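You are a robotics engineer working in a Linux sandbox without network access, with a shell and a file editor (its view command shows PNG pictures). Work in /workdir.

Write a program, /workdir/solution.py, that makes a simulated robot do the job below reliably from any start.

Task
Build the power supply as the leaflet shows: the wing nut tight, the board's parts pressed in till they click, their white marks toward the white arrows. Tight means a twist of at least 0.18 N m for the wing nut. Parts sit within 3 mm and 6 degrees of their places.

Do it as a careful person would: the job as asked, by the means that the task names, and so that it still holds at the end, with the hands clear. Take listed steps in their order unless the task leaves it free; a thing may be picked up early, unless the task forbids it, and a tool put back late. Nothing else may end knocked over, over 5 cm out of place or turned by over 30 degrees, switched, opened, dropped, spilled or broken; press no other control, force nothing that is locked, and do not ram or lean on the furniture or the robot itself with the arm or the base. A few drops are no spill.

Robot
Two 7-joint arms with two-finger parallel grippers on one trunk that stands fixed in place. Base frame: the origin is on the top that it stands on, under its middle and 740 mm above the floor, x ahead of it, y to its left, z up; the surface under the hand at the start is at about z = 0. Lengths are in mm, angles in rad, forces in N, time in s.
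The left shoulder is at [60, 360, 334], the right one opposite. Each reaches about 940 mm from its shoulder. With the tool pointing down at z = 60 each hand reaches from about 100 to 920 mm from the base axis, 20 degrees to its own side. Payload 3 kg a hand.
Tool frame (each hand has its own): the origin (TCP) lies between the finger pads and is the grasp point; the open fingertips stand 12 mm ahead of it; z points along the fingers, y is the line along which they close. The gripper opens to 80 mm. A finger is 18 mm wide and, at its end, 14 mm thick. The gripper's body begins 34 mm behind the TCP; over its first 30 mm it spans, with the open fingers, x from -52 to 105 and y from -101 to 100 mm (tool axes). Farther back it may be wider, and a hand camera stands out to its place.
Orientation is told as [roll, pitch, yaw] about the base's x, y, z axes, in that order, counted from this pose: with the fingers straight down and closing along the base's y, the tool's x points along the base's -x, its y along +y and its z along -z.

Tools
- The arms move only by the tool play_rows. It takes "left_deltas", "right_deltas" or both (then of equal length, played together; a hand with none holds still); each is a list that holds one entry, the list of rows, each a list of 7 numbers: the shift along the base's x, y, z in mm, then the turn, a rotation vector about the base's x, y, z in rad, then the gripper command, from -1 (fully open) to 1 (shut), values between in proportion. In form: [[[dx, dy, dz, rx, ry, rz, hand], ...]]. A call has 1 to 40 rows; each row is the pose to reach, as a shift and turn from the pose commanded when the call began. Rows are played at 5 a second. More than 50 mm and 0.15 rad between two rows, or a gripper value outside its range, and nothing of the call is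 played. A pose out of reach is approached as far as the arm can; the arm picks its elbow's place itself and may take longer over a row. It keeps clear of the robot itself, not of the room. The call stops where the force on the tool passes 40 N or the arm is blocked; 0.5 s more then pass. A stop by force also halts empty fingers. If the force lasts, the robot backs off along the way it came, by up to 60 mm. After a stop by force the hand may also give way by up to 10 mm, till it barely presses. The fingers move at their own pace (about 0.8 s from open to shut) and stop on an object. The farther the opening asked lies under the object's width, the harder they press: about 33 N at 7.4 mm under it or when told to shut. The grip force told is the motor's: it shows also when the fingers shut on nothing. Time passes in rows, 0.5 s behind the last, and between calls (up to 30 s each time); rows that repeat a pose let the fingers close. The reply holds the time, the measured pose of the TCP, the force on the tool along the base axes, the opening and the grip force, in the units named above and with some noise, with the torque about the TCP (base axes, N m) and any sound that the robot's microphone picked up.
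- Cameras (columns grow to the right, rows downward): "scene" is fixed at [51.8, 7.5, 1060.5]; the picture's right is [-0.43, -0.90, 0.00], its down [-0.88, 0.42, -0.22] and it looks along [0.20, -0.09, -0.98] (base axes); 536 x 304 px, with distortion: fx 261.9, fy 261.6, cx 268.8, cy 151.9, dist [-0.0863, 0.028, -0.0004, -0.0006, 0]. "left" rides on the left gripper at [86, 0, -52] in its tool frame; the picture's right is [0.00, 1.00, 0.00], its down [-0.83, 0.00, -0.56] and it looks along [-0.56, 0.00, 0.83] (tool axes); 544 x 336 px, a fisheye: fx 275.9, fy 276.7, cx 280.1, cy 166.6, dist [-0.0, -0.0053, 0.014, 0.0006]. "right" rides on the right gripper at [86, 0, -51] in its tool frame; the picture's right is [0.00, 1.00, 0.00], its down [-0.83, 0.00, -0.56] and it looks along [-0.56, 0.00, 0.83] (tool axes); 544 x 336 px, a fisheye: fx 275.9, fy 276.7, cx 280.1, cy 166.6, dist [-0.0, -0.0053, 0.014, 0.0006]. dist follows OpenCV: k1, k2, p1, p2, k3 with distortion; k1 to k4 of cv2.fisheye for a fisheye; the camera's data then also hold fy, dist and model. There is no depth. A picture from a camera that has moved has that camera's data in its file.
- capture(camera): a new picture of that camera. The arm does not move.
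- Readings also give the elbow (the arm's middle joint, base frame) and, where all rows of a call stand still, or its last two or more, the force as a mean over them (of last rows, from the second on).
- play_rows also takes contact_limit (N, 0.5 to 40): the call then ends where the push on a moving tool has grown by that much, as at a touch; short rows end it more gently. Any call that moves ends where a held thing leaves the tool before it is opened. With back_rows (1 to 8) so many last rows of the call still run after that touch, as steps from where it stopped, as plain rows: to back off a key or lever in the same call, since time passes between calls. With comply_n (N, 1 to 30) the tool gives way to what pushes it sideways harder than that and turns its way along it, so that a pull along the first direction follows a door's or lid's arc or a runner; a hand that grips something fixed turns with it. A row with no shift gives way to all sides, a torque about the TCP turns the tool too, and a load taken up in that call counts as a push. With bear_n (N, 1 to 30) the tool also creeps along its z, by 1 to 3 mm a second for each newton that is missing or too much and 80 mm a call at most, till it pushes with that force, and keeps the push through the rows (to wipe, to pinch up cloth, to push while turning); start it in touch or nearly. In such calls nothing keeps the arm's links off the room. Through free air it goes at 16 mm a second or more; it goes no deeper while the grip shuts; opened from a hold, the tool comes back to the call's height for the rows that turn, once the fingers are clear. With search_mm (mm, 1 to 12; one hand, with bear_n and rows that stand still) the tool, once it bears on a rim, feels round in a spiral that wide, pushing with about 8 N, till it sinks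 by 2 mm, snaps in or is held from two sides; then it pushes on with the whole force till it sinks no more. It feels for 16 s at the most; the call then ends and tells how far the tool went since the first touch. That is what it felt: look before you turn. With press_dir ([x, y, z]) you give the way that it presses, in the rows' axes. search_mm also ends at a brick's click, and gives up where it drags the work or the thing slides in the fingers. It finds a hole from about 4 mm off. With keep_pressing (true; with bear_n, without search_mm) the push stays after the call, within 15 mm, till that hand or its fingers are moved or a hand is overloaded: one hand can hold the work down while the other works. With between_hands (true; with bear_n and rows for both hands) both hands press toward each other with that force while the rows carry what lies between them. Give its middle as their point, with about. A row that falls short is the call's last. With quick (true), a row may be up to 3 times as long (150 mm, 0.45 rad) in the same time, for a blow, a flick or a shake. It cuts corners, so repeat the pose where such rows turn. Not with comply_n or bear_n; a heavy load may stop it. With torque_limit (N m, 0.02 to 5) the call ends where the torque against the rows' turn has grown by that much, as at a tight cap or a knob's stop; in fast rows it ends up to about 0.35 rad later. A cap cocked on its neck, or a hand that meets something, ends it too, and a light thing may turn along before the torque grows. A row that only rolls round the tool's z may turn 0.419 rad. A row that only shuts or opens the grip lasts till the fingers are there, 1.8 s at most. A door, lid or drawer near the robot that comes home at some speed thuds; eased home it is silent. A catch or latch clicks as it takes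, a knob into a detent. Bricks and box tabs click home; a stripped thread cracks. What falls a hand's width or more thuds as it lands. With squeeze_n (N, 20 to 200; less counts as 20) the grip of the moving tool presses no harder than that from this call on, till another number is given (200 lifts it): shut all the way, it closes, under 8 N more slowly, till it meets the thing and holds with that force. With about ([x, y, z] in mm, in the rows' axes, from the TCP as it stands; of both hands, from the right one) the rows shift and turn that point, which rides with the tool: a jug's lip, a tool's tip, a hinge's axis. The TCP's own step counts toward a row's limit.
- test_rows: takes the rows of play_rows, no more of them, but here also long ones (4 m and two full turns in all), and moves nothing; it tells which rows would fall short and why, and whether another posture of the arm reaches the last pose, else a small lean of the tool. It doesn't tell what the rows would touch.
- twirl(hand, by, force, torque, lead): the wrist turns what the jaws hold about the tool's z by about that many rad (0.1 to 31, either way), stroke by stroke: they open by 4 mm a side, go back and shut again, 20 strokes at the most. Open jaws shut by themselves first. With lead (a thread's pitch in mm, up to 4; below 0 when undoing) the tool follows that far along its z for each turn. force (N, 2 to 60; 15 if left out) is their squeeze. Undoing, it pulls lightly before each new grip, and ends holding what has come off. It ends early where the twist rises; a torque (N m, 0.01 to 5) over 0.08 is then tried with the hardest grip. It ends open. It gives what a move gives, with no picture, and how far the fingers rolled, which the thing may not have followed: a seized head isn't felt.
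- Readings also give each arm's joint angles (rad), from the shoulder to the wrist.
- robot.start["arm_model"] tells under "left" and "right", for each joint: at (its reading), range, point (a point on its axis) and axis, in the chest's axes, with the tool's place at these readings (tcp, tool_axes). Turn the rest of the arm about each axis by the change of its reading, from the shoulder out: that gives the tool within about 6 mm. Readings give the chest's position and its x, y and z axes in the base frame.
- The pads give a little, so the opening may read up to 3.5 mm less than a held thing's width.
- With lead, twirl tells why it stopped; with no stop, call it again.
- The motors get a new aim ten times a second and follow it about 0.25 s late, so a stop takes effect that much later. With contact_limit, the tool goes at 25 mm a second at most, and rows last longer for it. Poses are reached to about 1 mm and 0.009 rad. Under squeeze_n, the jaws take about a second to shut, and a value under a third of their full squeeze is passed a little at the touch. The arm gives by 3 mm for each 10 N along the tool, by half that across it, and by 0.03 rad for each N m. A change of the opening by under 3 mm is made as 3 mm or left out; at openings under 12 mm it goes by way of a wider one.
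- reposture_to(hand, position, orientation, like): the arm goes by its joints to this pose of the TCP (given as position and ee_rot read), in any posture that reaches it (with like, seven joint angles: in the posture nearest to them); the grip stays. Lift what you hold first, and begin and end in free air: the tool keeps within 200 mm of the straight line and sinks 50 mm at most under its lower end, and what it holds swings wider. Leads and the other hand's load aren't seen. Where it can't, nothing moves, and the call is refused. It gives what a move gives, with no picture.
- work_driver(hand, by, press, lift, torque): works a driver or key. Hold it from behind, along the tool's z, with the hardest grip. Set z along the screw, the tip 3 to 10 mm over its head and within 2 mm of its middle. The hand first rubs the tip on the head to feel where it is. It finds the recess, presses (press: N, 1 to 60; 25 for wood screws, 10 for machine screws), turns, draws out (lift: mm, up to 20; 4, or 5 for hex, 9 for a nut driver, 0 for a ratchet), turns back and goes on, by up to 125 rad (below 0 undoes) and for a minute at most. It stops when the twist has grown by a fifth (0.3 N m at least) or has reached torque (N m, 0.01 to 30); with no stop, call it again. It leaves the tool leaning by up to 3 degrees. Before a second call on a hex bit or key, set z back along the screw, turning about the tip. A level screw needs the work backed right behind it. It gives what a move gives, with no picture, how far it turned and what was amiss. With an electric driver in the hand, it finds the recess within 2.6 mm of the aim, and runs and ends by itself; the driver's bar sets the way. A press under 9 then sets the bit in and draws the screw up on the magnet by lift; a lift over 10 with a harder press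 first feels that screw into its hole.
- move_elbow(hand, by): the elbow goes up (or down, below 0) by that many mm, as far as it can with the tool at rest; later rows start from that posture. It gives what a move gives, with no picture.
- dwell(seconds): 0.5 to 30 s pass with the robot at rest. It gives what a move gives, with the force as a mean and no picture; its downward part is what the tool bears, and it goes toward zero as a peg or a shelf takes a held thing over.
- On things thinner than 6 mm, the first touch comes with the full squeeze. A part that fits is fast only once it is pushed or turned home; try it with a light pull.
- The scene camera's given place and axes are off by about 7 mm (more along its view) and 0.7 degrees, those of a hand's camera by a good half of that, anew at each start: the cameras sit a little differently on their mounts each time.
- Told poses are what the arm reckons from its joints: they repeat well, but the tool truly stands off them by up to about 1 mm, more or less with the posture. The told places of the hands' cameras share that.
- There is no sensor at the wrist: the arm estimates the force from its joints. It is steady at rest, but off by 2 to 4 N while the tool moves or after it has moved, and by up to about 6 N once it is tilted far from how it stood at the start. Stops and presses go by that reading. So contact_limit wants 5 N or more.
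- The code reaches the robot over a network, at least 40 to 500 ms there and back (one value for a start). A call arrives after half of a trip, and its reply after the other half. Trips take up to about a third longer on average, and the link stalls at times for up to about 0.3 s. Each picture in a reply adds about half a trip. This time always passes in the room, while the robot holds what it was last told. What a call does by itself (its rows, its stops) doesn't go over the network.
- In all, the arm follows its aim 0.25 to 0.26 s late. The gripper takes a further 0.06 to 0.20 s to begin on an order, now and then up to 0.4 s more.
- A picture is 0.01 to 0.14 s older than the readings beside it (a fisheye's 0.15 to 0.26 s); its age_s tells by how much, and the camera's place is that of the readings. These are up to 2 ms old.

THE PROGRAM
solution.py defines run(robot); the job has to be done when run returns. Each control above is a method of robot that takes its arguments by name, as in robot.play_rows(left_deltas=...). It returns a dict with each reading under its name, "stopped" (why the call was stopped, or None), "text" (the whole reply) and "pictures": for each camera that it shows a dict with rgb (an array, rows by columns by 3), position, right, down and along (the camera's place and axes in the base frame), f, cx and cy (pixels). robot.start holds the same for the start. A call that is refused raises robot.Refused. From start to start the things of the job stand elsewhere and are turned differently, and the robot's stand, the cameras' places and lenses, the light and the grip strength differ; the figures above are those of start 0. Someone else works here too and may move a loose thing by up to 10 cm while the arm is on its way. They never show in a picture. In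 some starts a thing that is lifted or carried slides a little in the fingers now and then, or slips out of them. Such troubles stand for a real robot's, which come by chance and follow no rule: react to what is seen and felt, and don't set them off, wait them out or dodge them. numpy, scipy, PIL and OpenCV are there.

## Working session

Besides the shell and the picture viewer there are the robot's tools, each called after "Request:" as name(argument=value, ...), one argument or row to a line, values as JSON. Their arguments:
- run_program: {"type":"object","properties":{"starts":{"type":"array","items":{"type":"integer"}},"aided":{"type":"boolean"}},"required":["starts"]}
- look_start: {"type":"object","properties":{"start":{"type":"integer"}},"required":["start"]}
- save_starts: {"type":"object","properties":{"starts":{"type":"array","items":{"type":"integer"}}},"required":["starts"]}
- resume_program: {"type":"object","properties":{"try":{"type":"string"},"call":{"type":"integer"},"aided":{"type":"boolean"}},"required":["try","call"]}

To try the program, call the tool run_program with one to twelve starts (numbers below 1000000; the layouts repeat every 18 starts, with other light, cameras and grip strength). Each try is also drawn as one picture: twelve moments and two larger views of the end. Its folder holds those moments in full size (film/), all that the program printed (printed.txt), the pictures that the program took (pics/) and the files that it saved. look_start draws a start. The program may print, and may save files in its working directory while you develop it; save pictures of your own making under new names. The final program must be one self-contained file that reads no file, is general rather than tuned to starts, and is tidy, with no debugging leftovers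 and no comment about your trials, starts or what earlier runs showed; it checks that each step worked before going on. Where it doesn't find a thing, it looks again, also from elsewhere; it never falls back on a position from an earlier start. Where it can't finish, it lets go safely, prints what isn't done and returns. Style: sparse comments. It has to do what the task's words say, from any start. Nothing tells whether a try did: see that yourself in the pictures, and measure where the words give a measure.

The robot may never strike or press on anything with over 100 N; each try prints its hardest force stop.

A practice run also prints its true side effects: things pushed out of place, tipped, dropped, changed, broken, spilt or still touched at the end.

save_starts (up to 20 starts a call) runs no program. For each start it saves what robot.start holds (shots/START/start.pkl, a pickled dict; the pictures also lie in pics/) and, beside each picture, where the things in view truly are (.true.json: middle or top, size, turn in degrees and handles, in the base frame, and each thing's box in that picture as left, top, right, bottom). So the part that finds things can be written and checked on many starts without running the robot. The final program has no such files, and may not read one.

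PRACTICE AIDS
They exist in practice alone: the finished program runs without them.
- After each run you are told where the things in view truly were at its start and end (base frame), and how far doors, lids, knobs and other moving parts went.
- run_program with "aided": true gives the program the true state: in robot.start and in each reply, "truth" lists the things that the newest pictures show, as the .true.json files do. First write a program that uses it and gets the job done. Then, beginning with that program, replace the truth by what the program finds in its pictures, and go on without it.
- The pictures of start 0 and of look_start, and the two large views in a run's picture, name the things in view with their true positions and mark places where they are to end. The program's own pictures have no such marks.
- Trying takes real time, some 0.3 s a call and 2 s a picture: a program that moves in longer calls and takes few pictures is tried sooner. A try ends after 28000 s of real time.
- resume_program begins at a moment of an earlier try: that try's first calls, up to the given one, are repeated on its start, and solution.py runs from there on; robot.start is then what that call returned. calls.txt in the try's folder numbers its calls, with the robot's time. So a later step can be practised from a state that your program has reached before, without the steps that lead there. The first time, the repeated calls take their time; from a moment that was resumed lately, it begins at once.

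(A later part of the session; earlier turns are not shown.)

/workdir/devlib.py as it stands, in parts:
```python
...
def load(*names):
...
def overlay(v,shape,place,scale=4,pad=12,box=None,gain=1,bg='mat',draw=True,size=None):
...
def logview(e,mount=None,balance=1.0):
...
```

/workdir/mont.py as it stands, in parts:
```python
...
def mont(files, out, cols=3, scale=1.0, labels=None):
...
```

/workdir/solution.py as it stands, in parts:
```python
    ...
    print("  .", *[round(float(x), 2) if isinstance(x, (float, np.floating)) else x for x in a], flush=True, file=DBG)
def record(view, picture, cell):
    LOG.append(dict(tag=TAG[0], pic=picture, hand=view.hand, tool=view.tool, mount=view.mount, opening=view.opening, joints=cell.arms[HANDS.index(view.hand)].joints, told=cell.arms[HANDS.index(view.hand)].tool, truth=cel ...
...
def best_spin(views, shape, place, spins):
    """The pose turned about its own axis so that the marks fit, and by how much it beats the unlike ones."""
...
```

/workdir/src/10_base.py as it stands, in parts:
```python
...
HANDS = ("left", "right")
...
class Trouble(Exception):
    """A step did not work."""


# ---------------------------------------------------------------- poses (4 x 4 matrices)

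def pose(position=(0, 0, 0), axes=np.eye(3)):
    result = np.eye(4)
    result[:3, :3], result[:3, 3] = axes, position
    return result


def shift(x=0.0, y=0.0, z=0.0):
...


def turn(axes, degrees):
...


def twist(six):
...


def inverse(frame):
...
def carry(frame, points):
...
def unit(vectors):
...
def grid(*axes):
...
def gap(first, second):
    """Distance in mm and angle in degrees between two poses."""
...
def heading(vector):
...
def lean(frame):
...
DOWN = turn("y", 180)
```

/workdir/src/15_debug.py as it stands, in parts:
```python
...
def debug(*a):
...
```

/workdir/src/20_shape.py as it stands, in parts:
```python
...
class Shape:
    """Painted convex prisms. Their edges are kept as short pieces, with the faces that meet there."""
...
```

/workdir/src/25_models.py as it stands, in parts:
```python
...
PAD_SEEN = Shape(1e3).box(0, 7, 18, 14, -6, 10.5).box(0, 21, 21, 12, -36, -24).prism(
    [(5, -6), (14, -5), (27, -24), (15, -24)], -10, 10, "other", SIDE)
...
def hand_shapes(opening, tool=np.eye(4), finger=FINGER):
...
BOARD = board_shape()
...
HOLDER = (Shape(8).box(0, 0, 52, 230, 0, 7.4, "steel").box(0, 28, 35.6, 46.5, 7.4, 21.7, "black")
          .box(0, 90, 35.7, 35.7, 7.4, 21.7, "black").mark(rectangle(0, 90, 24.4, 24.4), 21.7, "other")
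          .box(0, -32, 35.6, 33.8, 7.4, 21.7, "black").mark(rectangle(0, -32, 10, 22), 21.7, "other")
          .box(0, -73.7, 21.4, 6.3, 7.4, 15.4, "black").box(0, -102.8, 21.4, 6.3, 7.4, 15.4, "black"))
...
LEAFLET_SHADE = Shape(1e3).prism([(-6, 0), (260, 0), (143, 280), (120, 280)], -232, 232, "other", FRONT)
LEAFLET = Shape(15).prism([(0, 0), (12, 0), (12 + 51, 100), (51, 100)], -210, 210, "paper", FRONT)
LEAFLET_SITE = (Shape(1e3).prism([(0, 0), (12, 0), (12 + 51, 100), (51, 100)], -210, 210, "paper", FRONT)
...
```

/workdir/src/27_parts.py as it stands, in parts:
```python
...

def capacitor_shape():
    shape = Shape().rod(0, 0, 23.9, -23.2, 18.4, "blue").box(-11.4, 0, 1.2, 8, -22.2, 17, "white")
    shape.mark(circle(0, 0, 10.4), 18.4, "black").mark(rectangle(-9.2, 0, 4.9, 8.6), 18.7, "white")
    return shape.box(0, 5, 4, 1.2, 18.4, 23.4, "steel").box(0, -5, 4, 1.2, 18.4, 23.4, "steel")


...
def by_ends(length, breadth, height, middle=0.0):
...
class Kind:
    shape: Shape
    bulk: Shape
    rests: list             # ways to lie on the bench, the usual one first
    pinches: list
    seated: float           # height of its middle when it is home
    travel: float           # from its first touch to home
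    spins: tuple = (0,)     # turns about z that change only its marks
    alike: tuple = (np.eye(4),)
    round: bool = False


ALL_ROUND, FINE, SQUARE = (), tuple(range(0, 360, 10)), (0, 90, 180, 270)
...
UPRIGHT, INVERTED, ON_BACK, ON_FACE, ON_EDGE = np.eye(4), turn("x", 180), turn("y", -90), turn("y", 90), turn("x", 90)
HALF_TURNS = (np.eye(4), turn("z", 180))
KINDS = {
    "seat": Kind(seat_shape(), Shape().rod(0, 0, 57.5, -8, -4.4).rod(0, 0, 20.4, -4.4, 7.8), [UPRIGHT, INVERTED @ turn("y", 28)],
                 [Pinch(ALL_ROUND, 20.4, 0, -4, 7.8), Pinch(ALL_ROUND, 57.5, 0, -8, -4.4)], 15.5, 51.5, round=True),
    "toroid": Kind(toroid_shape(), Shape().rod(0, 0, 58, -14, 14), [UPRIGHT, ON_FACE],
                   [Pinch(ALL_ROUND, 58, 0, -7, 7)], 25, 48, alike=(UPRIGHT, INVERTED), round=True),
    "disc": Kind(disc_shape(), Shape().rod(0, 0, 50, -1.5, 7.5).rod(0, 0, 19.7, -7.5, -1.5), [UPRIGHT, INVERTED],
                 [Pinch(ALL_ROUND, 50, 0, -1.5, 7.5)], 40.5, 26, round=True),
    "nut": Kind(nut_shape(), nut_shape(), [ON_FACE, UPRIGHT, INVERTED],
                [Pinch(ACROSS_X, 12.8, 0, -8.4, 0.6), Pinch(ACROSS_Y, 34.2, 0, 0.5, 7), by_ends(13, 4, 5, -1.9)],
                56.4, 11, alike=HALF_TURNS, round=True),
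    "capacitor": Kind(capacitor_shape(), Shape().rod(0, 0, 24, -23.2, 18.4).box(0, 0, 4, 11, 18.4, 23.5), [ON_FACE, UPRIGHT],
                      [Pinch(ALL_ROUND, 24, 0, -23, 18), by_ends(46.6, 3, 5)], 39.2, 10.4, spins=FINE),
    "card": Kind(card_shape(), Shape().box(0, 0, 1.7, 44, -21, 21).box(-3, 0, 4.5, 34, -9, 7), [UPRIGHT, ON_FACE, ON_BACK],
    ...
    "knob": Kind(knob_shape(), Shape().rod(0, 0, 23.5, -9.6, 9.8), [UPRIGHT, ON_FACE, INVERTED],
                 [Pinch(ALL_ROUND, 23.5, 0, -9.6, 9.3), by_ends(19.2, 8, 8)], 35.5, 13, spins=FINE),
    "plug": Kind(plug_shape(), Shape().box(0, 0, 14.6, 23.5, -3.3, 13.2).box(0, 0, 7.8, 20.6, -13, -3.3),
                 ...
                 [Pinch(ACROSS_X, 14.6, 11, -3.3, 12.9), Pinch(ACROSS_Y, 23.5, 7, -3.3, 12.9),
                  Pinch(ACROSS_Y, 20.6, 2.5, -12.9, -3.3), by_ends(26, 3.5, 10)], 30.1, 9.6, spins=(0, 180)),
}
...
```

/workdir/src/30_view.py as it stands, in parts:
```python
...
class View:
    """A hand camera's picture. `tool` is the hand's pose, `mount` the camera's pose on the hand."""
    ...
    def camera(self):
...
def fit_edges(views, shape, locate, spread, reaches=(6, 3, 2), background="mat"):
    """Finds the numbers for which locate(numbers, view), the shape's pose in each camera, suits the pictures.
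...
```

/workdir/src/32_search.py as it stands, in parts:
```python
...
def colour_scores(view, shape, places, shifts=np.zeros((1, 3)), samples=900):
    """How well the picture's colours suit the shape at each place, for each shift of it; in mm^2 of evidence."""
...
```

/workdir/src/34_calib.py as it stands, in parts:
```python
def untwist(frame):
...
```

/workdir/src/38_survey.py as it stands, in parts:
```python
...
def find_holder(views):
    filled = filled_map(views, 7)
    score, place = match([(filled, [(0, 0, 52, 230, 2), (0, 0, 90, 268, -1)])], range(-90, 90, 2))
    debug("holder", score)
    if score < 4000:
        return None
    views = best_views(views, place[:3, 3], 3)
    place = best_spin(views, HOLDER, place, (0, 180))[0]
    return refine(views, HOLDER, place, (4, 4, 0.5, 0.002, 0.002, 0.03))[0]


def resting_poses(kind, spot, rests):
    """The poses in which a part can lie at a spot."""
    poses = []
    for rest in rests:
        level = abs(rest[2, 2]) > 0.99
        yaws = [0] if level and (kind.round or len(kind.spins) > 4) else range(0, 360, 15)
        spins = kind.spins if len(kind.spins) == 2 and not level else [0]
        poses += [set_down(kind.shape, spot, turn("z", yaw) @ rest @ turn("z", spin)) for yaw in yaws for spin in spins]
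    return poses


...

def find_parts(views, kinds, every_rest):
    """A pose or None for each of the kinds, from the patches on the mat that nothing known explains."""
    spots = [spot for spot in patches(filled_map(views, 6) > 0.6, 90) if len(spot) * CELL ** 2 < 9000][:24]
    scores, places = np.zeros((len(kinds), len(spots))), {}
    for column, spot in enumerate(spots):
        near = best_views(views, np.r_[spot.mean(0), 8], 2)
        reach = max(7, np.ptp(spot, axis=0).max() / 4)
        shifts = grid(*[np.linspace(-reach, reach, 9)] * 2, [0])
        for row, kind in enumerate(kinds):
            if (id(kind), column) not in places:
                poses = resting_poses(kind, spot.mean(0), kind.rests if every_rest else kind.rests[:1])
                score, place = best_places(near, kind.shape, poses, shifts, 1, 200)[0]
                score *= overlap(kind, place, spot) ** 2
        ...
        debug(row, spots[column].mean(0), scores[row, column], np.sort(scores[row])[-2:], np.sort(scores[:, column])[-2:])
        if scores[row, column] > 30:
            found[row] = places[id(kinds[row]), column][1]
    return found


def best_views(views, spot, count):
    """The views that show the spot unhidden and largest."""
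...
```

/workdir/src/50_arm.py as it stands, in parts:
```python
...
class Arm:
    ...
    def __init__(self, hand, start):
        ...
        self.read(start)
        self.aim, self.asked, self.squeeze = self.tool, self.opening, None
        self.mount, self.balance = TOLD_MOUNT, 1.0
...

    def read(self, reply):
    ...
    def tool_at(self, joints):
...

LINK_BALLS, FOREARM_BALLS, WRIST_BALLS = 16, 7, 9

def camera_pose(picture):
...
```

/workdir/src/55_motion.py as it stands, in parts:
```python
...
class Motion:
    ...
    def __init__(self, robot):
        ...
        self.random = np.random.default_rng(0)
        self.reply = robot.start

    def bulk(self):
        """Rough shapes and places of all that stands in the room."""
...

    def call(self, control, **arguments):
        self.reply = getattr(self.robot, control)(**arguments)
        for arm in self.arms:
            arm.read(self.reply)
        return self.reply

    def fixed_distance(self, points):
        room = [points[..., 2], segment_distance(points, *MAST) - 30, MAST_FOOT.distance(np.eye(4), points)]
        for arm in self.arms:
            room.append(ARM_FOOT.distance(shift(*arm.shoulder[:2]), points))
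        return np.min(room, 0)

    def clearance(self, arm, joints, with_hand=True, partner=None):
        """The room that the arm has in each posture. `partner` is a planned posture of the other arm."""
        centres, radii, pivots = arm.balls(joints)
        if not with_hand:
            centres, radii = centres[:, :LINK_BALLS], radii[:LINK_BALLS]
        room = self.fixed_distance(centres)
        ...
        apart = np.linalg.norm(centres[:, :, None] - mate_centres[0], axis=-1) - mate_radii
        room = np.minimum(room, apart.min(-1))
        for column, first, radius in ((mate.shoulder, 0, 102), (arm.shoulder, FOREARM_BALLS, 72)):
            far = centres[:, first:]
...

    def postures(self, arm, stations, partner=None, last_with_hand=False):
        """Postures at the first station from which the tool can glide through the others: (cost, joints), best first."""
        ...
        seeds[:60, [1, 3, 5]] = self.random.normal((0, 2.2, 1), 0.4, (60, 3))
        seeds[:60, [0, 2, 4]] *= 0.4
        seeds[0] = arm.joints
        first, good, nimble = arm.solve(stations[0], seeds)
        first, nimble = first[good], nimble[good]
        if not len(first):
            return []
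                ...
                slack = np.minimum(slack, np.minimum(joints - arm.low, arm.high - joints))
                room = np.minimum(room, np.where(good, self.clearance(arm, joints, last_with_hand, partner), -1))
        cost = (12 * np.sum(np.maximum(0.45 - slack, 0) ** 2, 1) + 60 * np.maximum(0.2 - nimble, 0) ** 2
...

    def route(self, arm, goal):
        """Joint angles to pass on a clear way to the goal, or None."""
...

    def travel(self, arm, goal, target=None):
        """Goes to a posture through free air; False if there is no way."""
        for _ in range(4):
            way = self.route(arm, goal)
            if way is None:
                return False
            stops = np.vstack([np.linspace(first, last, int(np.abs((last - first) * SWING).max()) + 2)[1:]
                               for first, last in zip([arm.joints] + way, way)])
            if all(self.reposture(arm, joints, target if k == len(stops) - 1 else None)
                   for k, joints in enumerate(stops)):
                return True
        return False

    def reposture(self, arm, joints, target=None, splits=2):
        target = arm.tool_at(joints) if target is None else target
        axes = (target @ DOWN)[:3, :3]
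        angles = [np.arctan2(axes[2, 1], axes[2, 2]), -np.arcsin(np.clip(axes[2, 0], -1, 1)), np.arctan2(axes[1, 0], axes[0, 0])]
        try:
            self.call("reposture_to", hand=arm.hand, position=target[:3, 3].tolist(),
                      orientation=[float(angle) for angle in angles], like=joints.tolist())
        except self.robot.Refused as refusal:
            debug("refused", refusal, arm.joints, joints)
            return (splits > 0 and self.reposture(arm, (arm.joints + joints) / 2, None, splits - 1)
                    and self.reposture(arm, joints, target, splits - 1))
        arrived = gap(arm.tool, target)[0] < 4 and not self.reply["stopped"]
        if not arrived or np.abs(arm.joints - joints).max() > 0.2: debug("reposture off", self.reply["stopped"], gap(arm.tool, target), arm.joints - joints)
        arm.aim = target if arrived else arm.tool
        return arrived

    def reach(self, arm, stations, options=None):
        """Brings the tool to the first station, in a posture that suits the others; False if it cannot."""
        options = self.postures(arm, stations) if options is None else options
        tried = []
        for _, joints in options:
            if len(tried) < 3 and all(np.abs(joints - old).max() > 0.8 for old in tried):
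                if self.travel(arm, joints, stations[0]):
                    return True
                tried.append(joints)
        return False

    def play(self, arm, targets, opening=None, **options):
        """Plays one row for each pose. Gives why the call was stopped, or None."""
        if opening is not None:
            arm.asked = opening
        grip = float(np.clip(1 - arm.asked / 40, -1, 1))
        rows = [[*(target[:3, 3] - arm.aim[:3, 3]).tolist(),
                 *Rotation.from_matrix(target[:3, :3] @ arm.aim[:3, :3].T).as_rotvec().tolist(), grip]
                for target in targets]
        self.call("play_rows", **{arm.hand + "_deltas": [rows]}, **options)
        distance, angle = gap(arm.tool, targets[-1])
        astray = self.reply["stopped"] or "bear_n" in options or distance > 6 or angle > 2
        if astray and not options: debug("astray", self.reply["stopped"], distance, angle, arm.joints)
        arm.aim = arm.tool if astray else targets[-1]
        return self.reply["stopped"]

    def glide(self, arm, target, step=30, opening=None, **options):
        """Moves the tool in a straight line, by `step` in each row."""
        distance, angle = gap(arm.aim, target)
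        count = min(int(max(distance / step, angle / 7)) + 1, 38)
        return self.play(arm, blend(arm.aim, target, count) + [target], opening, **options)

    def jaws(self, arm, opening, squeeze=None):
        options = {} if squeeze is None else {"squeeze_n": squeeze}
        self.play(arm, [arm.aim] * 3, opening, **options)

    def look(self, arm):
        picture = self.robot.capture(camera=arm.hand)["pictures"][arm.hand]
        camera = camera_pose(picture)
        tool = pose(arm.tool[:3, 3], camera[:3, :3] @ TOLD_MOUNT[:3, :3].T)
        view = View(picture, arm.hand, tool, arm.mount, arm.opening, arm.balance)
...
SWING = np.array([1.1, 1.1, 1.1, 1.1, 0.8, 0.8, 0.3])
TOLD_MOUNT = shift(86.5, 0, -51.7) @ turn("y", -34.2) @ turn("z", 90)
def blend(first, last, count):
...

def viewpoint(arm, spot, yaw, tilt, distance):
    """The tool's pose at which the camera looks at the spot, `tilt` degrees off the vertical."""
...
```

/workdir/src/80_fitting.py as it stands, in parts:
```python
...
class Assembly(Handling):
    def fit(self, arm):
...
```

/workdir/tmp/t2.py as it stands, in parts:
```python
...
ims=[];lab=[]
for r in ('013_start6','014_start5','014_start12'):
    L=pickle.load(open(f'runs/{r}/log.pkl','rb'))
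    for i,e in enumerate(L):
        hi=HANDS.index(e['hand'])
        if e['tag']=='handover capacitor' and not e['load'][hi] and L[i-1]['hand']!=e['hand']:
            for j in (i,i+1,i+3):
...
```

View /workdir/tmp/a.png

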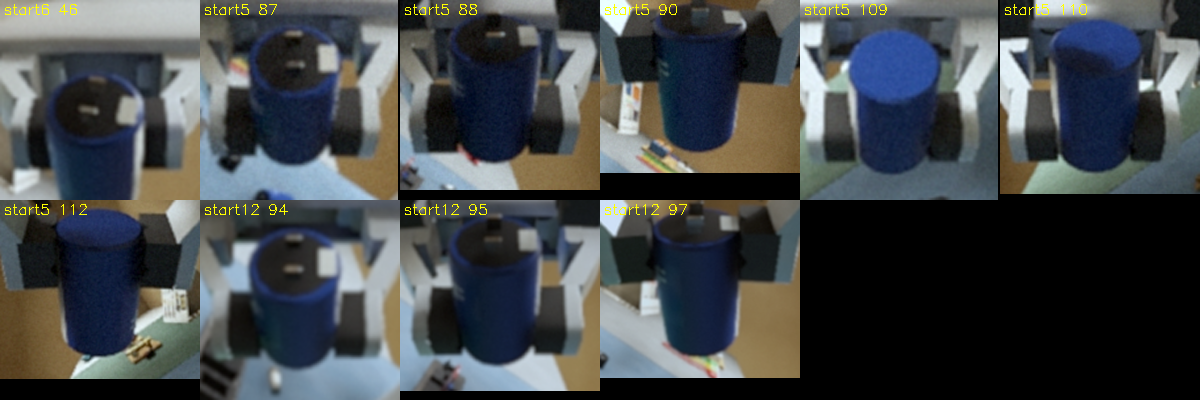

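```bash
cd /workdir && mkdir -p old && cp -r src old/src4 && python - <<'E'
import re
def sub(path, old, new, count=1):
    s=open(path).read(); assert old in s, (path, old); open(path,'w').write(s.replace(old,new,count))
# ---- parts
p='src/27_parts.py'
sub(p,'''    spins: tuple = (0,)     # turns about z that change only its marks
    alike: tuple = (np.eye(4),)
    round: bool = False
''','''    spins: tuple = (0,)     # turns about z that change only its marks
    ends: tuple = (np.eye(4),)      # the same, end for end
    alike: tuple = (np.eye(4),)     # turns that change nothing that shows
    round: bool = False
''')
sub(p,"-7, 7)], 25, 48,","-7, 7)], 25.6, 47.4,")
sub(p,"7.5)], 40.5, 26,","7.5)], 41.5, 25,")
sub(p,"56.4, 11, alike","57.4, 10, alike")
sub(p,"by_ends(46.6, 3, 5)], 39.2, 10.4, spins=FINE),","by_ends(46.6, 3, 5)], 40, 9.6, spins=FINE,\n                      ends=(UPRIGHT, shift(z=-4.8) @ INVERTED)),")
sub(p,"by_ends(19.2, 8, 8)], 35.5, 13, spins=FINE),","by_ends(19.2, 8, 8)], 35.3, 13.2, spins=FINE,\n                 ends=(UPRIGHT, INVERTED)),")
sub(p,"30.1, 9.6, spins","31, 8.7, spins")
# ---- models: unused leaflet shapes
s=open('src/25_models.py').read(); i=s.index('LEAFLET = Shape(15)'); open('src/25_models.py','w').write(s[:i])
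E
cat > src/36_locate.py <<'E'


def set_down(shape, spot, spin):
    """The pose of a shape that rests on the bench at that spot, turned by `spin`."""
    return shift(spot[0], spot[1], -carry(spin, shape.corners)[:, 2].min()) @ spin


def underside(shape, place):
    return carry(place, shape.corners)[:, 2].min()


def refine(views, shape, place, spread, reaches=(5, 3, 2), background="mat", axes=np.eye(4)):
    """Fits the shape's edges, moving it along and turning it about the given axes.

    The views of the first one's hand are trusted; those of the other hand may be a little offset."""
    pivot = pose(place[:3, 3], axes[:3, :3])
    within = inverse(pivot) @ place
    mixed = any(view.hand != views[0].hand for view in views)

    def seen(numbers, view):
        offset = shift(*numbers[6:]) if view.hand != views[0].hand else np.eye(4)
        return inverse(view.camera) @ offset @ pivot @ twist(numbers) @ within

    numbers, share = fit_edges(views, shape, seen, tuple(spread) + (0.7,) * 3 * mixed, reaches, background)
    return pivot @ twist(numbers) @ within, share


def best_places(views, shape, places, shifts, count, samples=500):
    """The most likely poses by colour, no two of them alike: (score, pose)."""
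    scores = sum(colour_scores(view, shape, places, shifts, samples) for view in views) / len(views)
    found = []
    for k in np.argsort(-scores.max(1)):
        place = shift(*shifts[scores[k].argmax()]) @ places[k]
        if all(gap(place, other)[1] > 25 for _, other in found):
            found.append((scores[k].max(), place))
        if len(found) == count:
            break
    return found


def best_guise(views, shape, place, guises, margin=0):
    """The pose, turned in itself so that the marks fit. The first guise is favoured by the margin."""
    places = [place @ guise for guise in guises]
    scores = sum(colour_scores(view, shape, places, samples=2500)[:, 0] for view in views) / len(views)
    scores[0] += margin
    return places[scores.argmax()]


def read_marks(views, kind, place, margin=0):
    guises = [end @ turn("z", spin) for end in kind.ends for spin in kind.spins]
    if len(guises) > 1:
        place = best_guise(views, kind.shape, place, guises, margin)
    if kind.spins is FINE:
        fitted = refine(views, kind.shape, place, (0.5, 0.5, 0.5, 0.005, 0.005, 0.1), (4, 3, 2), "other", place)[0]
        place = place @ turn("z", heading((inverse(place) @ fitted)[:, 0]))
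    return place


def evidence(views, kind, place):
    """The colour score of a part for each mm^2 of its outline: about 2 where it is, below 0 on the bare mat."""
    scores = [colour_scores(view, kind.shape, [place], samples=1500)[0, 0] for view in views]
    return np.mean(scores) / np.prod(np.sort(np.ptp(kind.shape.corners, axis=0)) ** (0.5, 0.5, 1))


ANY_TURN = [pose(axes=axes) for axes in Rotation.random(700, random_state=0).as_matrix()]


def settle(views, kind, place, flat):
    """Fits a part that lies flat on the bench, or leans anyhow."""
    axis = place[:3, 1 if kind is KINDS["fuse"] else 2]
    rolls = abs(axis[2]) < 0.5 and not kind.pinches[0].yaws
    spread = (2, 2, 0.5, 0.15 if rolls else 0.005, 0.005, 0.15) if flat else (2, 2, 2, 0.2, 0.2, 0.2)
    for reaches in ((7, 5, 3), (4, 3, 2)):
        place = read_marks(views, kind, place)
        place = set_down(kind.shape, place[:2, 3], pose(axes=place[:3, :3])) if flat else place
        place, share = refine(views, kind.shape, place, spread, reaches, axes=turn("z", heading(axis)))
    return place, share


def locate(views, kind, spot, reach):
    """The pose of a part that lies or leans near the spot, and the share of its edges found."""
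    steps = np.linspace(-reach, reach, 11 + int(reach / 3))
    shifts, found = grid(steps, steps, [0]), []
    for poses, count, flat, merit in ((resting_poses(kind, spot, kind.rests[:1]), 2, True, 1.0),
                                      (resting_poses(kind, spot, kind.rests[1:]), 2, True, 0.88),
                                      ([set_down(kind.shape, spot, spin) for spin in ANY_TURN], 5, False, 0.85)):
        for _, place in best_places(views, kind.shape, poses, shifts, count, 250) if poses else []:
            place, share = settle(views, kind, place, flat)
            found.append((merit * share * max(evidence(views, kind, place) + 1, 0.01) ** 0.5, share, place))
        if max(found, key=lambda fit: fit[0])[1] > 0.8:
            break
    debug("locate", [(round(m, 2), round(s, 2), round(lean(p))) for m, s, p in found])
    _, share, place = max(found, key=lambda fit: fit[0])
    return place, share


def relocate_held(views, kind, place):
    """The pose of a part that may have slid or swung between the first view's pads, and the share of its edges found."""
    own = views[0]
    sight, closing = unit(place[:3, 3] - own.camera[:3, 3]), own.tool[:3, 1]
    shifts = np.outer(np.arange(-20, 20.1, 1.0), unit(np.cross(sight, closing)))
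    places = [shift(*place[:3, 3] + sight * depth) @ twist(np.r_[0, 0, 0, closing * swing]) @ pose(axes=place[:3, :3])
              for depth in np.arange(-16, 16.1, 4 / len(views)) for swing in np.radians(np.arange(-72, 73, 8))]
    scores = sum(colour_scores(view, kind.shape, places, shifts, 700)
                 / np.array([np.sum((each[:3, 3] - view.camera[:3, 3]) ** 2) for each in places])[:, None]
                 * np.sum((place[:3, 3] - view.camera[:3, 3]) ** 2) for view in views)
    starts = [shift(*shifts[scores[k].argmax()]) @ places[k] for k in np.argsort(-scores.max(1))[:6]]
    fits = [refine(views, kind.shape, start, (3, 0.3, 3, 0.01, 0.12, 0.005), (6, 4, 3, 2), "other", own.tool)
            for start in starts + [place]]
    return max(fits, key=lambda fit: fit[1])
E
python - <<'E'
def sub(path, old, new, count=1):
    s=open(path).read(); assert old in s, (path, old); open(path,'w').write(s.replace(old,new,count))
p='/workdir/src/38_survey.py'
sub(p,"place = best_spin(views, HOLDER, place, (0, 180))[0]","place = best_guise(views, HOLDER, place, HALF_TURNS)")
sub(p,"spins = kind.spins if len(kind.spins) == 2 and not level else [0]","spins = [0] if level else kind.spins[::max(len(kind.spins) // 4, 1)]")
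sub(p,'''    return refine(best_views(views, place[:3, 3], 3), BOARD, place, (6, 6, 3, 0.005, 0.005, 0.04), (8, 5, 3))[0] \\
        if score > 35000 else None''','''    if score < 30000:
        return None
    place = refine(best_views(views, place[:3, 3], 3), BOARD, place, (6, 6, 3, 0.005, 0.005, 0.04), (8, 5, 3))[0]
    return shift(*place[:2, 3]) @ turn("z", heading(place[:, 0]))''')
sub(p,'''def find_parts(views, kinds, every_rest):
    """A pose or None for each of the kinds, from the patches on the mat that nothing known explains."""''','''def find_parts(views, kinds, doubtful):
    """A pose or None for each of the kinds, from the patches on the mat that nothing known explains.

    With `doubtful`, unusual poses and poor matches count too."""''')
sub(p,"kind.rests if every_rest else kind.rests[:1]","kind.rests if doubtful else kind.rests[:1]")
sub(p,"        if scores[row, column] > 30:\n","        if scores[row, column] > (3 if doubtful else 30):\n")
s=open(p).read().rstrip('\n')+'\n'; open(p,'w').write(s)
E
cat > tmp/m1.py <<'E'
import sys,time; sys.path.insert(0,'/workdir')
from devlib import *
import prod
from show import crop
kind=KINDS['capacitor']
ims=[];lab=[]
for r in ('014_start5','014_start12'):
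    L=pickle.load(open(f'runs/{r}/log.pkl','rb'))
    for i,e in enumerate(L):
        hi=HANDS.index(e['hand'])
        if e['tag']=='inspect capacitor' and L[i+1]['tag']==e['tag'] and L[i-1]['tag']!=e['tag']:
            V=[logview(x,balance=x['balance']) for x in L[i:i+2]]
            C=[p for n,p,f in e['parts'] if n=='capacitor' and p is not None]
            P=min(C,key=lambda P:-unit(carry(inverse(V[0].camera),P[:3,3]))[2])
            t=time.time(); P,s=locate(V,kind,P[:3,3],9); print(r,i,s,evidence(V,kind,P),P[:3,3],P[:3,0],time.time()-t)
            for v in V: ims.append(overlay(v,kind.shape,inverse(v.camera)@P,size=240,gain=1.4)); lab.append(f'{r[9:]} {i}')
        if e['tag']=='handover capacitor' and not e['load'][hi] and L[i-1]['hand']!=e['hand']:
            P=e['tools'][1-hi][0]@e['load'][1-hi][1]; V=[]; P0=P
            for j in range(3):
                v=logview(L[i+j],balance=e['balance']); v.hiding=hand_shapes(e['tools'][1-hi][1],e['tools'][1-hi][0],PAD_SEEN); V.append(v)
                P,s=refine(V[-2:],kind.shape,P,(1.2,1.2,1.2,.015,.015,.015),(7,4,2),'other')
                G=[end@turn('z',sp) for end in kind.ends for sp in kind.spins]
                sc=sum(colour_scores(v,kind.shape,[P@g for g in G],samples=2500)[:,0] for v in V[-2:])/len(V[-2:])
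                t=time.time(); P=read_marks(V[-2:],kind,P,5); d=inverse(P0)@P
                print(r,i+j,'share',round(s,2),'spin',round(heading(d[:,0]),1),'flip',d[2,2].round(),'scores',sc[0].round(),sc[:36].max().round(),np.median(sc[:36]).round(),sc[36:].max().round(),round(time.time()-t,2))
                if j<2: ims.append(overlay(v,kind.shape,inverse(v.camera)@P,size=240,gain=1.4)); lab.append(f'{r[9:]} {i+j}')
mont(ims,'tmp/a.png',6,labels=lab)
E
python tmp/m1.py
```

```text
  . locate [(1.17, 0.75, 89), (1.17, 0.75, 89), (0.18, 0.21, 0), (1.0, 0.75, 89), (1.0, 0.75, 89), (1.0, 0.75, 89), (0.99, 0.74, 89), (0.99, 0.74, 89)]
014_start5 80 0.7503894551089056 1.4331377698300094 [ 545.06 -386.11   13.03] [ 0.79 -0.61 -0.02] 5.317388296127319
014_start5 87 share 0.79 spin -1.4 flip 1.0 scores 1808.0 1808.0 1611.0 639.0 0.17
014_start5 88 share 0.75 spin 1.2 flip 1.0 scores 1734.0 1741.0 1582.0 726.0 0.34
014_start5 89 share 0.66 spin 2.3 flip 1.0 scores 1747.0 1747.0 1618.0 978.0 0.35
  . locate [(0.91, 0.6, 90), (0.91, 0.6, 90), (0.3, 0.34, 179), (0.76, 0.59, 90), (0.55, 0.45, 91), (0.73, 0.57, 90), (0.75, 0.58, 90), (0.57, 0.49, 111)]
014_start5 97 0.5982901411932159 1.32653084061062 [ 235.69 -333.98   12.11] [-0.16  0.19  0.97] 5.441823482513428
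  . locate [(0.68, 0.46, 89), (0.72, 0.49, 89), (0.28, 0.31, 0), (0.61, 0.49, 85), (0.65, 0.52, 87), (0.57, 0.48, 79), (0.51, 0.43, 87), (0.6, 0.48, 85)]
014_start5 102 0.4879929669862755 1.1919974216808076 [ 235.34 -333.7    11.91] [-0.   -0.01  1.  ] 5.31102728843689
014_start5 109 share 0.49 spin -26.3 flip -1.0 scores 408.0 793.0 748.0 2179.0 0.17
014_start5 110 share 0.84 spin -44.2 flip -1.0 scores 2222.0 2240.0 2181.0 1054.0 0.33
014_start5 111 share 0.79 spin -25.3 flip -1.0 scores 2207.0 2234.0 2172.0 1325.0 0.34
  . locate [(1.19, 0.76, 91), (1.19, 0.76, 91), (0.31, 0.32, 180), (1.0, 0.75, 92), (0.99, 0.75, 92), (0.98, 0.74, 92), (1.0, 0.75, 92), (1.0, 0.75, 92)]
014_start12 87 0.7640282706188237 1.4364264256084092 [ 404.72 -195.88   12.68] [-0.3  -0.16  0.94] 5.464592933654785
014_start12 94 share 0.62 spin 33.1 flip 1.0 scores 1325.0 1677.0 1489.0 580.0 0.16
014_start12 95 share 0.73 spin 31.9 flip 1.0 scores 1759.0 1759.0 1624.0 782.0 0.33
014_start12 96 share 0.66 spin 33.7 flip 1.0 scores 1845.0 1845.0 1737.0 1043.0 0.34
  . locate [(0.01, 0.05, 90), (0.0, 0.05, 90), (0.01, 0.09, 0), (0.01, 0.06, 37), (0.01, 0.06, 29), (0.01, 0.07, 43), (0.01, 0.06, 38), (0.01, 0.07, 37)]
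014_start12 103 0.08547252101870832 -2.16433751055255 [ 411.61 -273.35   23.34] [ 0.93  0.36 -0.  ] 5.573055982589722
```

View /workdir/tmp/a.png

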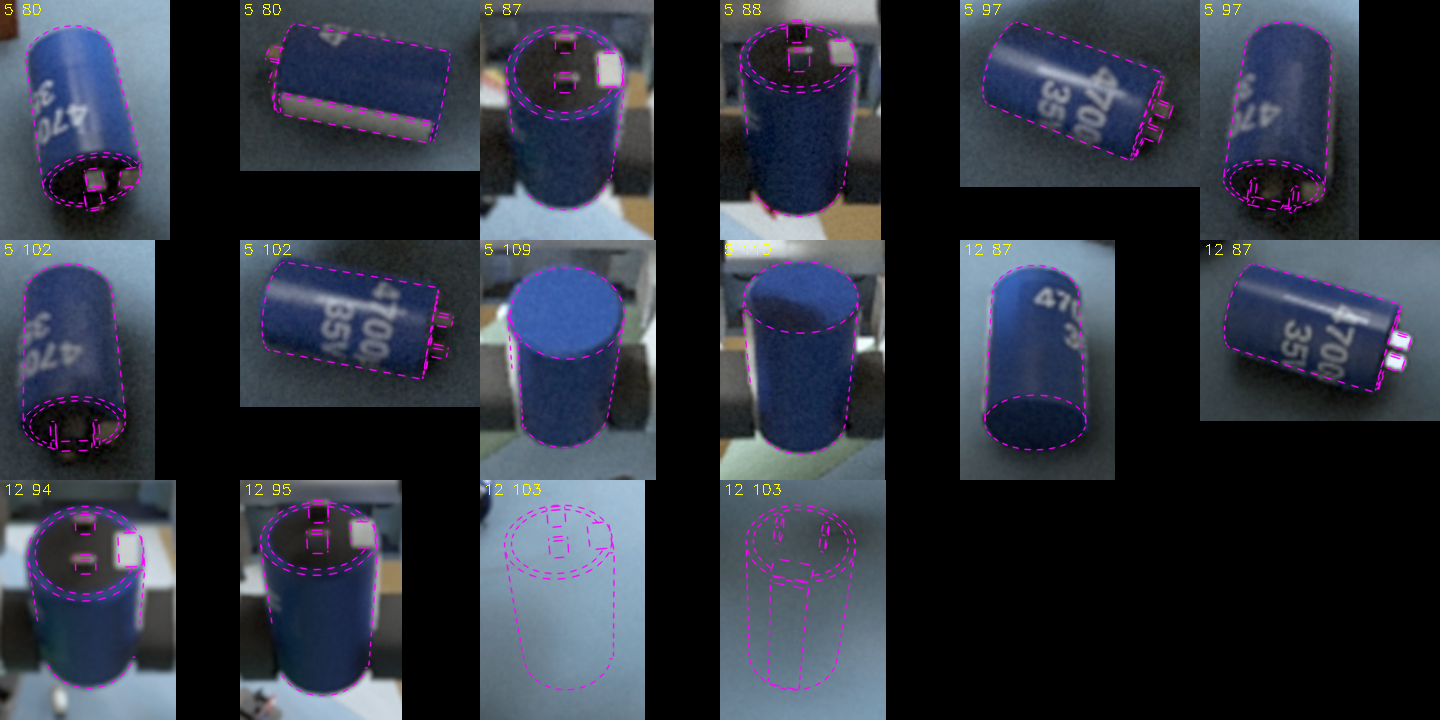

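```bash
cd /workdir && cat > src/15_debug.py <<'E'
import pickle, time
np.set_printoptions(precision=2, suppress=True, linewidth=170)
LOG = []
TAG = [""]
np.set_printoptions(legacy="1.25")
DBG = open("dbg.txt", "w") if __name__ not in ("prod",) else None
def debug(*a):
    print("  .", *[round(float(x), 2) if isinstance(x, (float, np.floating)) else x for x in a], flush=True, file=DBG)
def record(view, picture, cell):
    LOG.append(dict(tag=TAG[0], pic=picture, hand=view.hand, tool=view.tool, mount=view.mount, opening=view.opening, joints=cell.arms[HANDS.index(view.hand)].joints, told=cell.arms[HANDS.index(view.hand)].tool, truth=cell.reply.get("truth"), time=cell.reply["time"], balance=cell.arms[HANDS.index(view.hand)].balance, board=getattr(cell, "board", None), load=[a.load and (a.load.part.name, a.load.held) for a in cell.arms], tools=[(a.tool, a.opening) for a in cell.arms], parts=[(p.name, p.place, p.fitted) for p in cell.parts], fixed=(cell.leaflet, cell.holder)))
    TRUTH[:] = cell.robot_last.get("truth") or []
def save_log():
    pickle.dump(LOG, open("log.pkl", "wb"))
TRUTH = []
def truly(part, place):
    name = {"toroid": "transformer"}.get(part.name, part.name)
    near = [(place[:3, 3] - t["centre"], t.get("yaw"), t.get("tilt")) for t in TRUTH if t["name"].split()[-1] == name]
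    return min(near, key=lambda n: np.linalg.norm(n[0])) if near else None
def degs(frame):
    return untwist(frame) * [1, 1, 1, 57.3, 57.3, 57.3]
def said(cell):
    return [l[:150] for l in cell.reply["text"].splitlines() if not l.startswith(("left", "right", "time", "chest", "head", "truth"))][:4]
E
python - <<'E'
def sub(path, old, new, count=1):
    s=open(path).read(); assert old in s, (path, old); open(path,'w').write(s.replace(old,new,count))
sub('/workdir/src/15_debug.py','def record(view, picture, cell):','def record(view, picture, cell, shot):')
sub('/workdir/src/15_debug.py','    TRUTH[:] = cell.robot_last.get("truth") or []\n','    TRUTH[:] = LOG[-1]["truth"] = shot.get("truth") or []\n')
sub('/workdir/src/10_base.py','''    """A step did not work."""
''','''    """A step did not work."""


class Lost(Trouble):
    """A part is not where it was thought to be."""


class Refusal(Trouble):
    """The robot did not take a call."""
''')
p='/workdir/src/55_motion.py'
s=open(p).read()
a=s.index('    def call(self'); b=s.index('    def fixed_distance')
s=s[:a]+'''    def call(self, control, **arguments):
        try:
            self.reply = getattr(self.robot, control)(**arguments)
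        except self.robot.Refused as refusal:
            raise Refusal(str(refusal)) from None
        self.clicked |= any(line.startswith("heard") and ("snap" in line or "click" in line)
                            for line in self.reply["text"].splitlines())
        for arm in self.arms:
            arm.read(self.reply)
        "heard" in self.reply["text"] and debug("HEARD", said(self))
        for arm in self.arms:
            if arm.load and arm.opening < 0.4:
                debug("SLIPPED", said(self), arm.tool[:3, 3])
                arm.load, arm.aim = None, arm.tool
                raise Lost("it slipped out of the jaws")

'''+s[b:]
s=s.replace('''        self.reply = robot.start

''','''        self.reply, self.clicked = robot.start, False

''')
s=s.replace('''        room = np.minimum(room, apart.min(-1))
        for column, first, radius in ((mate.shoulder, 0, 102), (arm.shoulder, FOREARM_BALLS, 72)):''','''        apart[:, :LINK_BALLS - 2] -= 25
        apart[:, LINK_BALLS - 2:, :LINK_BALLS - 2] -= 25
        room = np.minimum(room, apart.min(-1))
        for column, first, radius in ((mate.shoulder, 0, 104), (arm.shoulder, FOREARM_BALLS, 96)):''')
s=s.replace('''        seeds[:60, [0, 2, 4]] *= 0.4
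        seeds[0] = arm.joints
''','''        seeds[:60, [0, 2, 4]] *= 0.4
        seeds[60:80, 1:6] = self.random.normal((0.4, 0, 2.7, 2.6, -0.1), 0.15, (20, 5))
        seeds[60:70, 4] *= -1
        seeds[0] = arm.joints
''')
a=s.index('    def travel('); b=s.index('    def reach(')
s=s[:a]+'''    def travel(self, arm, goal, target=None):
        """Goes to a posture through free air; False if there is no way."""
        for _ in range(3):
            way = self.route(arm, goal)
            if way is None:
                debug("no route", arm.joints, goal)
                return False
            stops = np.vstack([np.linspace(first, last, int(np.abs((last - first) * SWING).max()) + 2)[1:]
                               for first, last in zip([arm.joints] + way, way)])
            if all(self.reposture(arm, joints, target if k == len(stops) - 1 else None)
                   for k, joints in enumerate(stops)):
                return True
        return False

    def reposture(self, arm, joints, target=None, splits=1):
        target = arm.tool_at(joints) if target is None else target
        axes = (target @ DOWN)[:3, :3]
        angles = [np.arctan2(axes[2, 1], axes[2, 2]), -np.arcsin(np.clip(axes[2, 0], -1, 1)), np.arctan2(axes[1, 0], axes[0, 0])]
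        try:
            self.call("reposture_to", hand=arm.hand, position=target[:3, 3].tolist(),
                      orientation=[float(angle) for angle in angles], like=joints.tolist())
        except Refusal:
            debug("refused", arm.hand, arm.joints, joints)
            return (splits > 0 and self.reposture(arm, (arm.joints + joints) / 2, None, splits - 1)
                    and self.reposture(arm, joints, target, splits - 1))
        arrived = gap(arm.tool, target)[0] < 4 and not self.reply["stopped"]
        (not arrived or np.abs(arm.joints - joints).max() > 0.2) and debug("reposture off", arm.hand, self.reply["stopped"], gap(arm.tool, target), arm.joints - joints, joints)
        arm.aim = target if arrived else arm.tool
        if self.reply["stopped"]:
            raise Trouble("the arm met something on its way")
        return arrived

'''+s[b:]
a=s.index('    def reach('); b=s.index('SWING = ')
s=s[:a]+'''    def reach(self, arm, stations, options=None):
        """Brings the tool to the first station, in a posture that suits the others; False if it cannot."""
        options = self.postures(arm, stations) if options is None else options
        tried = []
        for _, joints in options:
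            if len(tried) < 3 and all(np.abs(joints - old).max() > 0.8 for old in tried):
                if self.travel(arm, joints, stations[0]):
                    return True
                tried.append(joints)
        return False

    def park(self, arm):
        if np.abs(arm.joints - PARKED).max() > 0.2 and not self.travel(arm, PARKED):
            self.glide(arm, shift(z=60) @ arm.aim)
            self.travel(arm, PARKED)

    def play(self, arm, targets, opening=None, **options):
        """Plays one row for each pose. Gives why the call was stopped, or None."""
        if opening is not None:
            arm.asked = opening
        grip = float(np.clip(1 - arm.asked / 40, -1, 1))
        rows = [[*(target[:3, 3] - arm.aim[:3, 3]).tolist(),
                 *Rotation.from_matrix(target[:3, :3] @ arm.aim[:3, :3].T).as_rotvec().tolist(), grip]
                for target in targets]
        self.call("play_rows", **{arm.hand + "_deltas": [rows]}, **options)
        distance, angle = gap(arm.tool, targets[-1])
        astray = self.reply["stopped"] or "bear_n" in options or distance > 6 or angle > 2
        astray and not options and debug("astray", self.reply["stopped"], distance, angle, arm.joints)
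        arm.aim = arm.tool if astray else targets[-1]
        return self.reply["stopped"]

    def glide(self, arm, target, step=30, opening=None, **options):
        """Moves the tool in a straight line, by `step` in each row. Tells whether it got there."""
        distance, angle = gap(arm.aim, target)
        count = min(int(max(distance / step, angle / 7)) + 1, 38)
        self.play(arm, blend(arm.aim, target, count) + [target], opening, **options)
        return arm.aim is target

    def move(self, arm, target, step=30):
        if not self.glide(arm, target, step):
            raise Trouble("the hand did not get where it should")

    def jaws(self, arm, opening):
        self.play(arm, [arm.aim] * 3, opening)

    def look(self, arm):
        shot = self.robot.capture(camera=arm.hand)
        picture = shot["pictures"][arm.hand]
        tool = pose(arm.tool[:3, 3], camera_pose(picture)[:3, :3] @ TOLD_MOUNT[:3, :3].T)
        view = View(picture, arm.hand, tool, arm.mount, arm.opening, arm.balance)
        record(view, picture, self, shot)
        return view


PARKED = np.array([-1.3, -0.3, 0, 2.2, 0, 1.2, 0])
'''+s[b:]
s=s.replace("def postures(self, arm, stations, partner=None, last_with_hand=False):","def postures(self, arm, stations, partner=None):").replace("self.clearance(arm, joints, last_with_hand, partner)","self.clearance(arm, joints, False, partner)")
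s=s.replace("def viewpoint(arm, spot,","def viewpoint(spot,")
open(p,'w').write(s)
sub('/workdir/src/50_arm.py',"self.aim, self.asked, self.squeeze = self.tool, self.opening, None","self.aim, self.asked = self.tool, self.opening")
sub('/workdir/src/50_arm.py',"LINK_BALLS, FOREARM_BALLS, WRIST_BALLS = 16, 7, 9","LINK_BALLS, FOREARM_BALLS = 16, 7")
E
grep -n "squeeze" src/*.py; cat tmp/near.py | head -50
```

```text
import sys,re; sys.path.insert(0,'/workdir')
from devlib import *
S=pickle.load(open('shots/0/start.pkl','rb'))
print(S['arm_model']['right']['range'])
class R: start=S
class M(Motion):
    def bulk(s): return []
m=M(R); l,r=m.arms
l.joints=np.array([1.3,-0.3,0,2.2,0,1.2,0]); print(l.tool_at(l.joints)[:3,3])
rng=np.random.default_rng(0)
for lo6,hi4 in ((0,2.9),(-0.55,2.9),(-0.55,3.05)):
  r.low[5]=lo6; r.high[3]=hi4
  for tilt in (0,15):
    print('low6',lo6,'hi4',hi4,'tilt',tilt)
    for rad in (130,160,190,220,250,280,310):
        out=[]
        for yaw in (0,90,180,270):
            best=(-1,None)
            T=shift(60+rad,-360,10)@turn('y',tilt)@turn('z',yaw)@DOWN
            seeds=rng.uniform(r.low,r.high,(400,7)); seeds[:,3]=2.6
            q,g,n=r.solve(T,seeds,60); q=q[g]; n=n[g]
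            if len(q):
                room=m.clearance(r,q,False); sl=np.minimum(q-r.low,r.high-q).min(1)
                sc=np.minimum(sl,room/100); k=sc.argmax(); out.append(f"{yaw}:s{sl[k]:.2f} r{room[k]:.0f} n{n[k]:.2f}"+(str(q[k].round(1)) if yaw==90 else ''))
        print(' ',rad,' | '.join(out))
```

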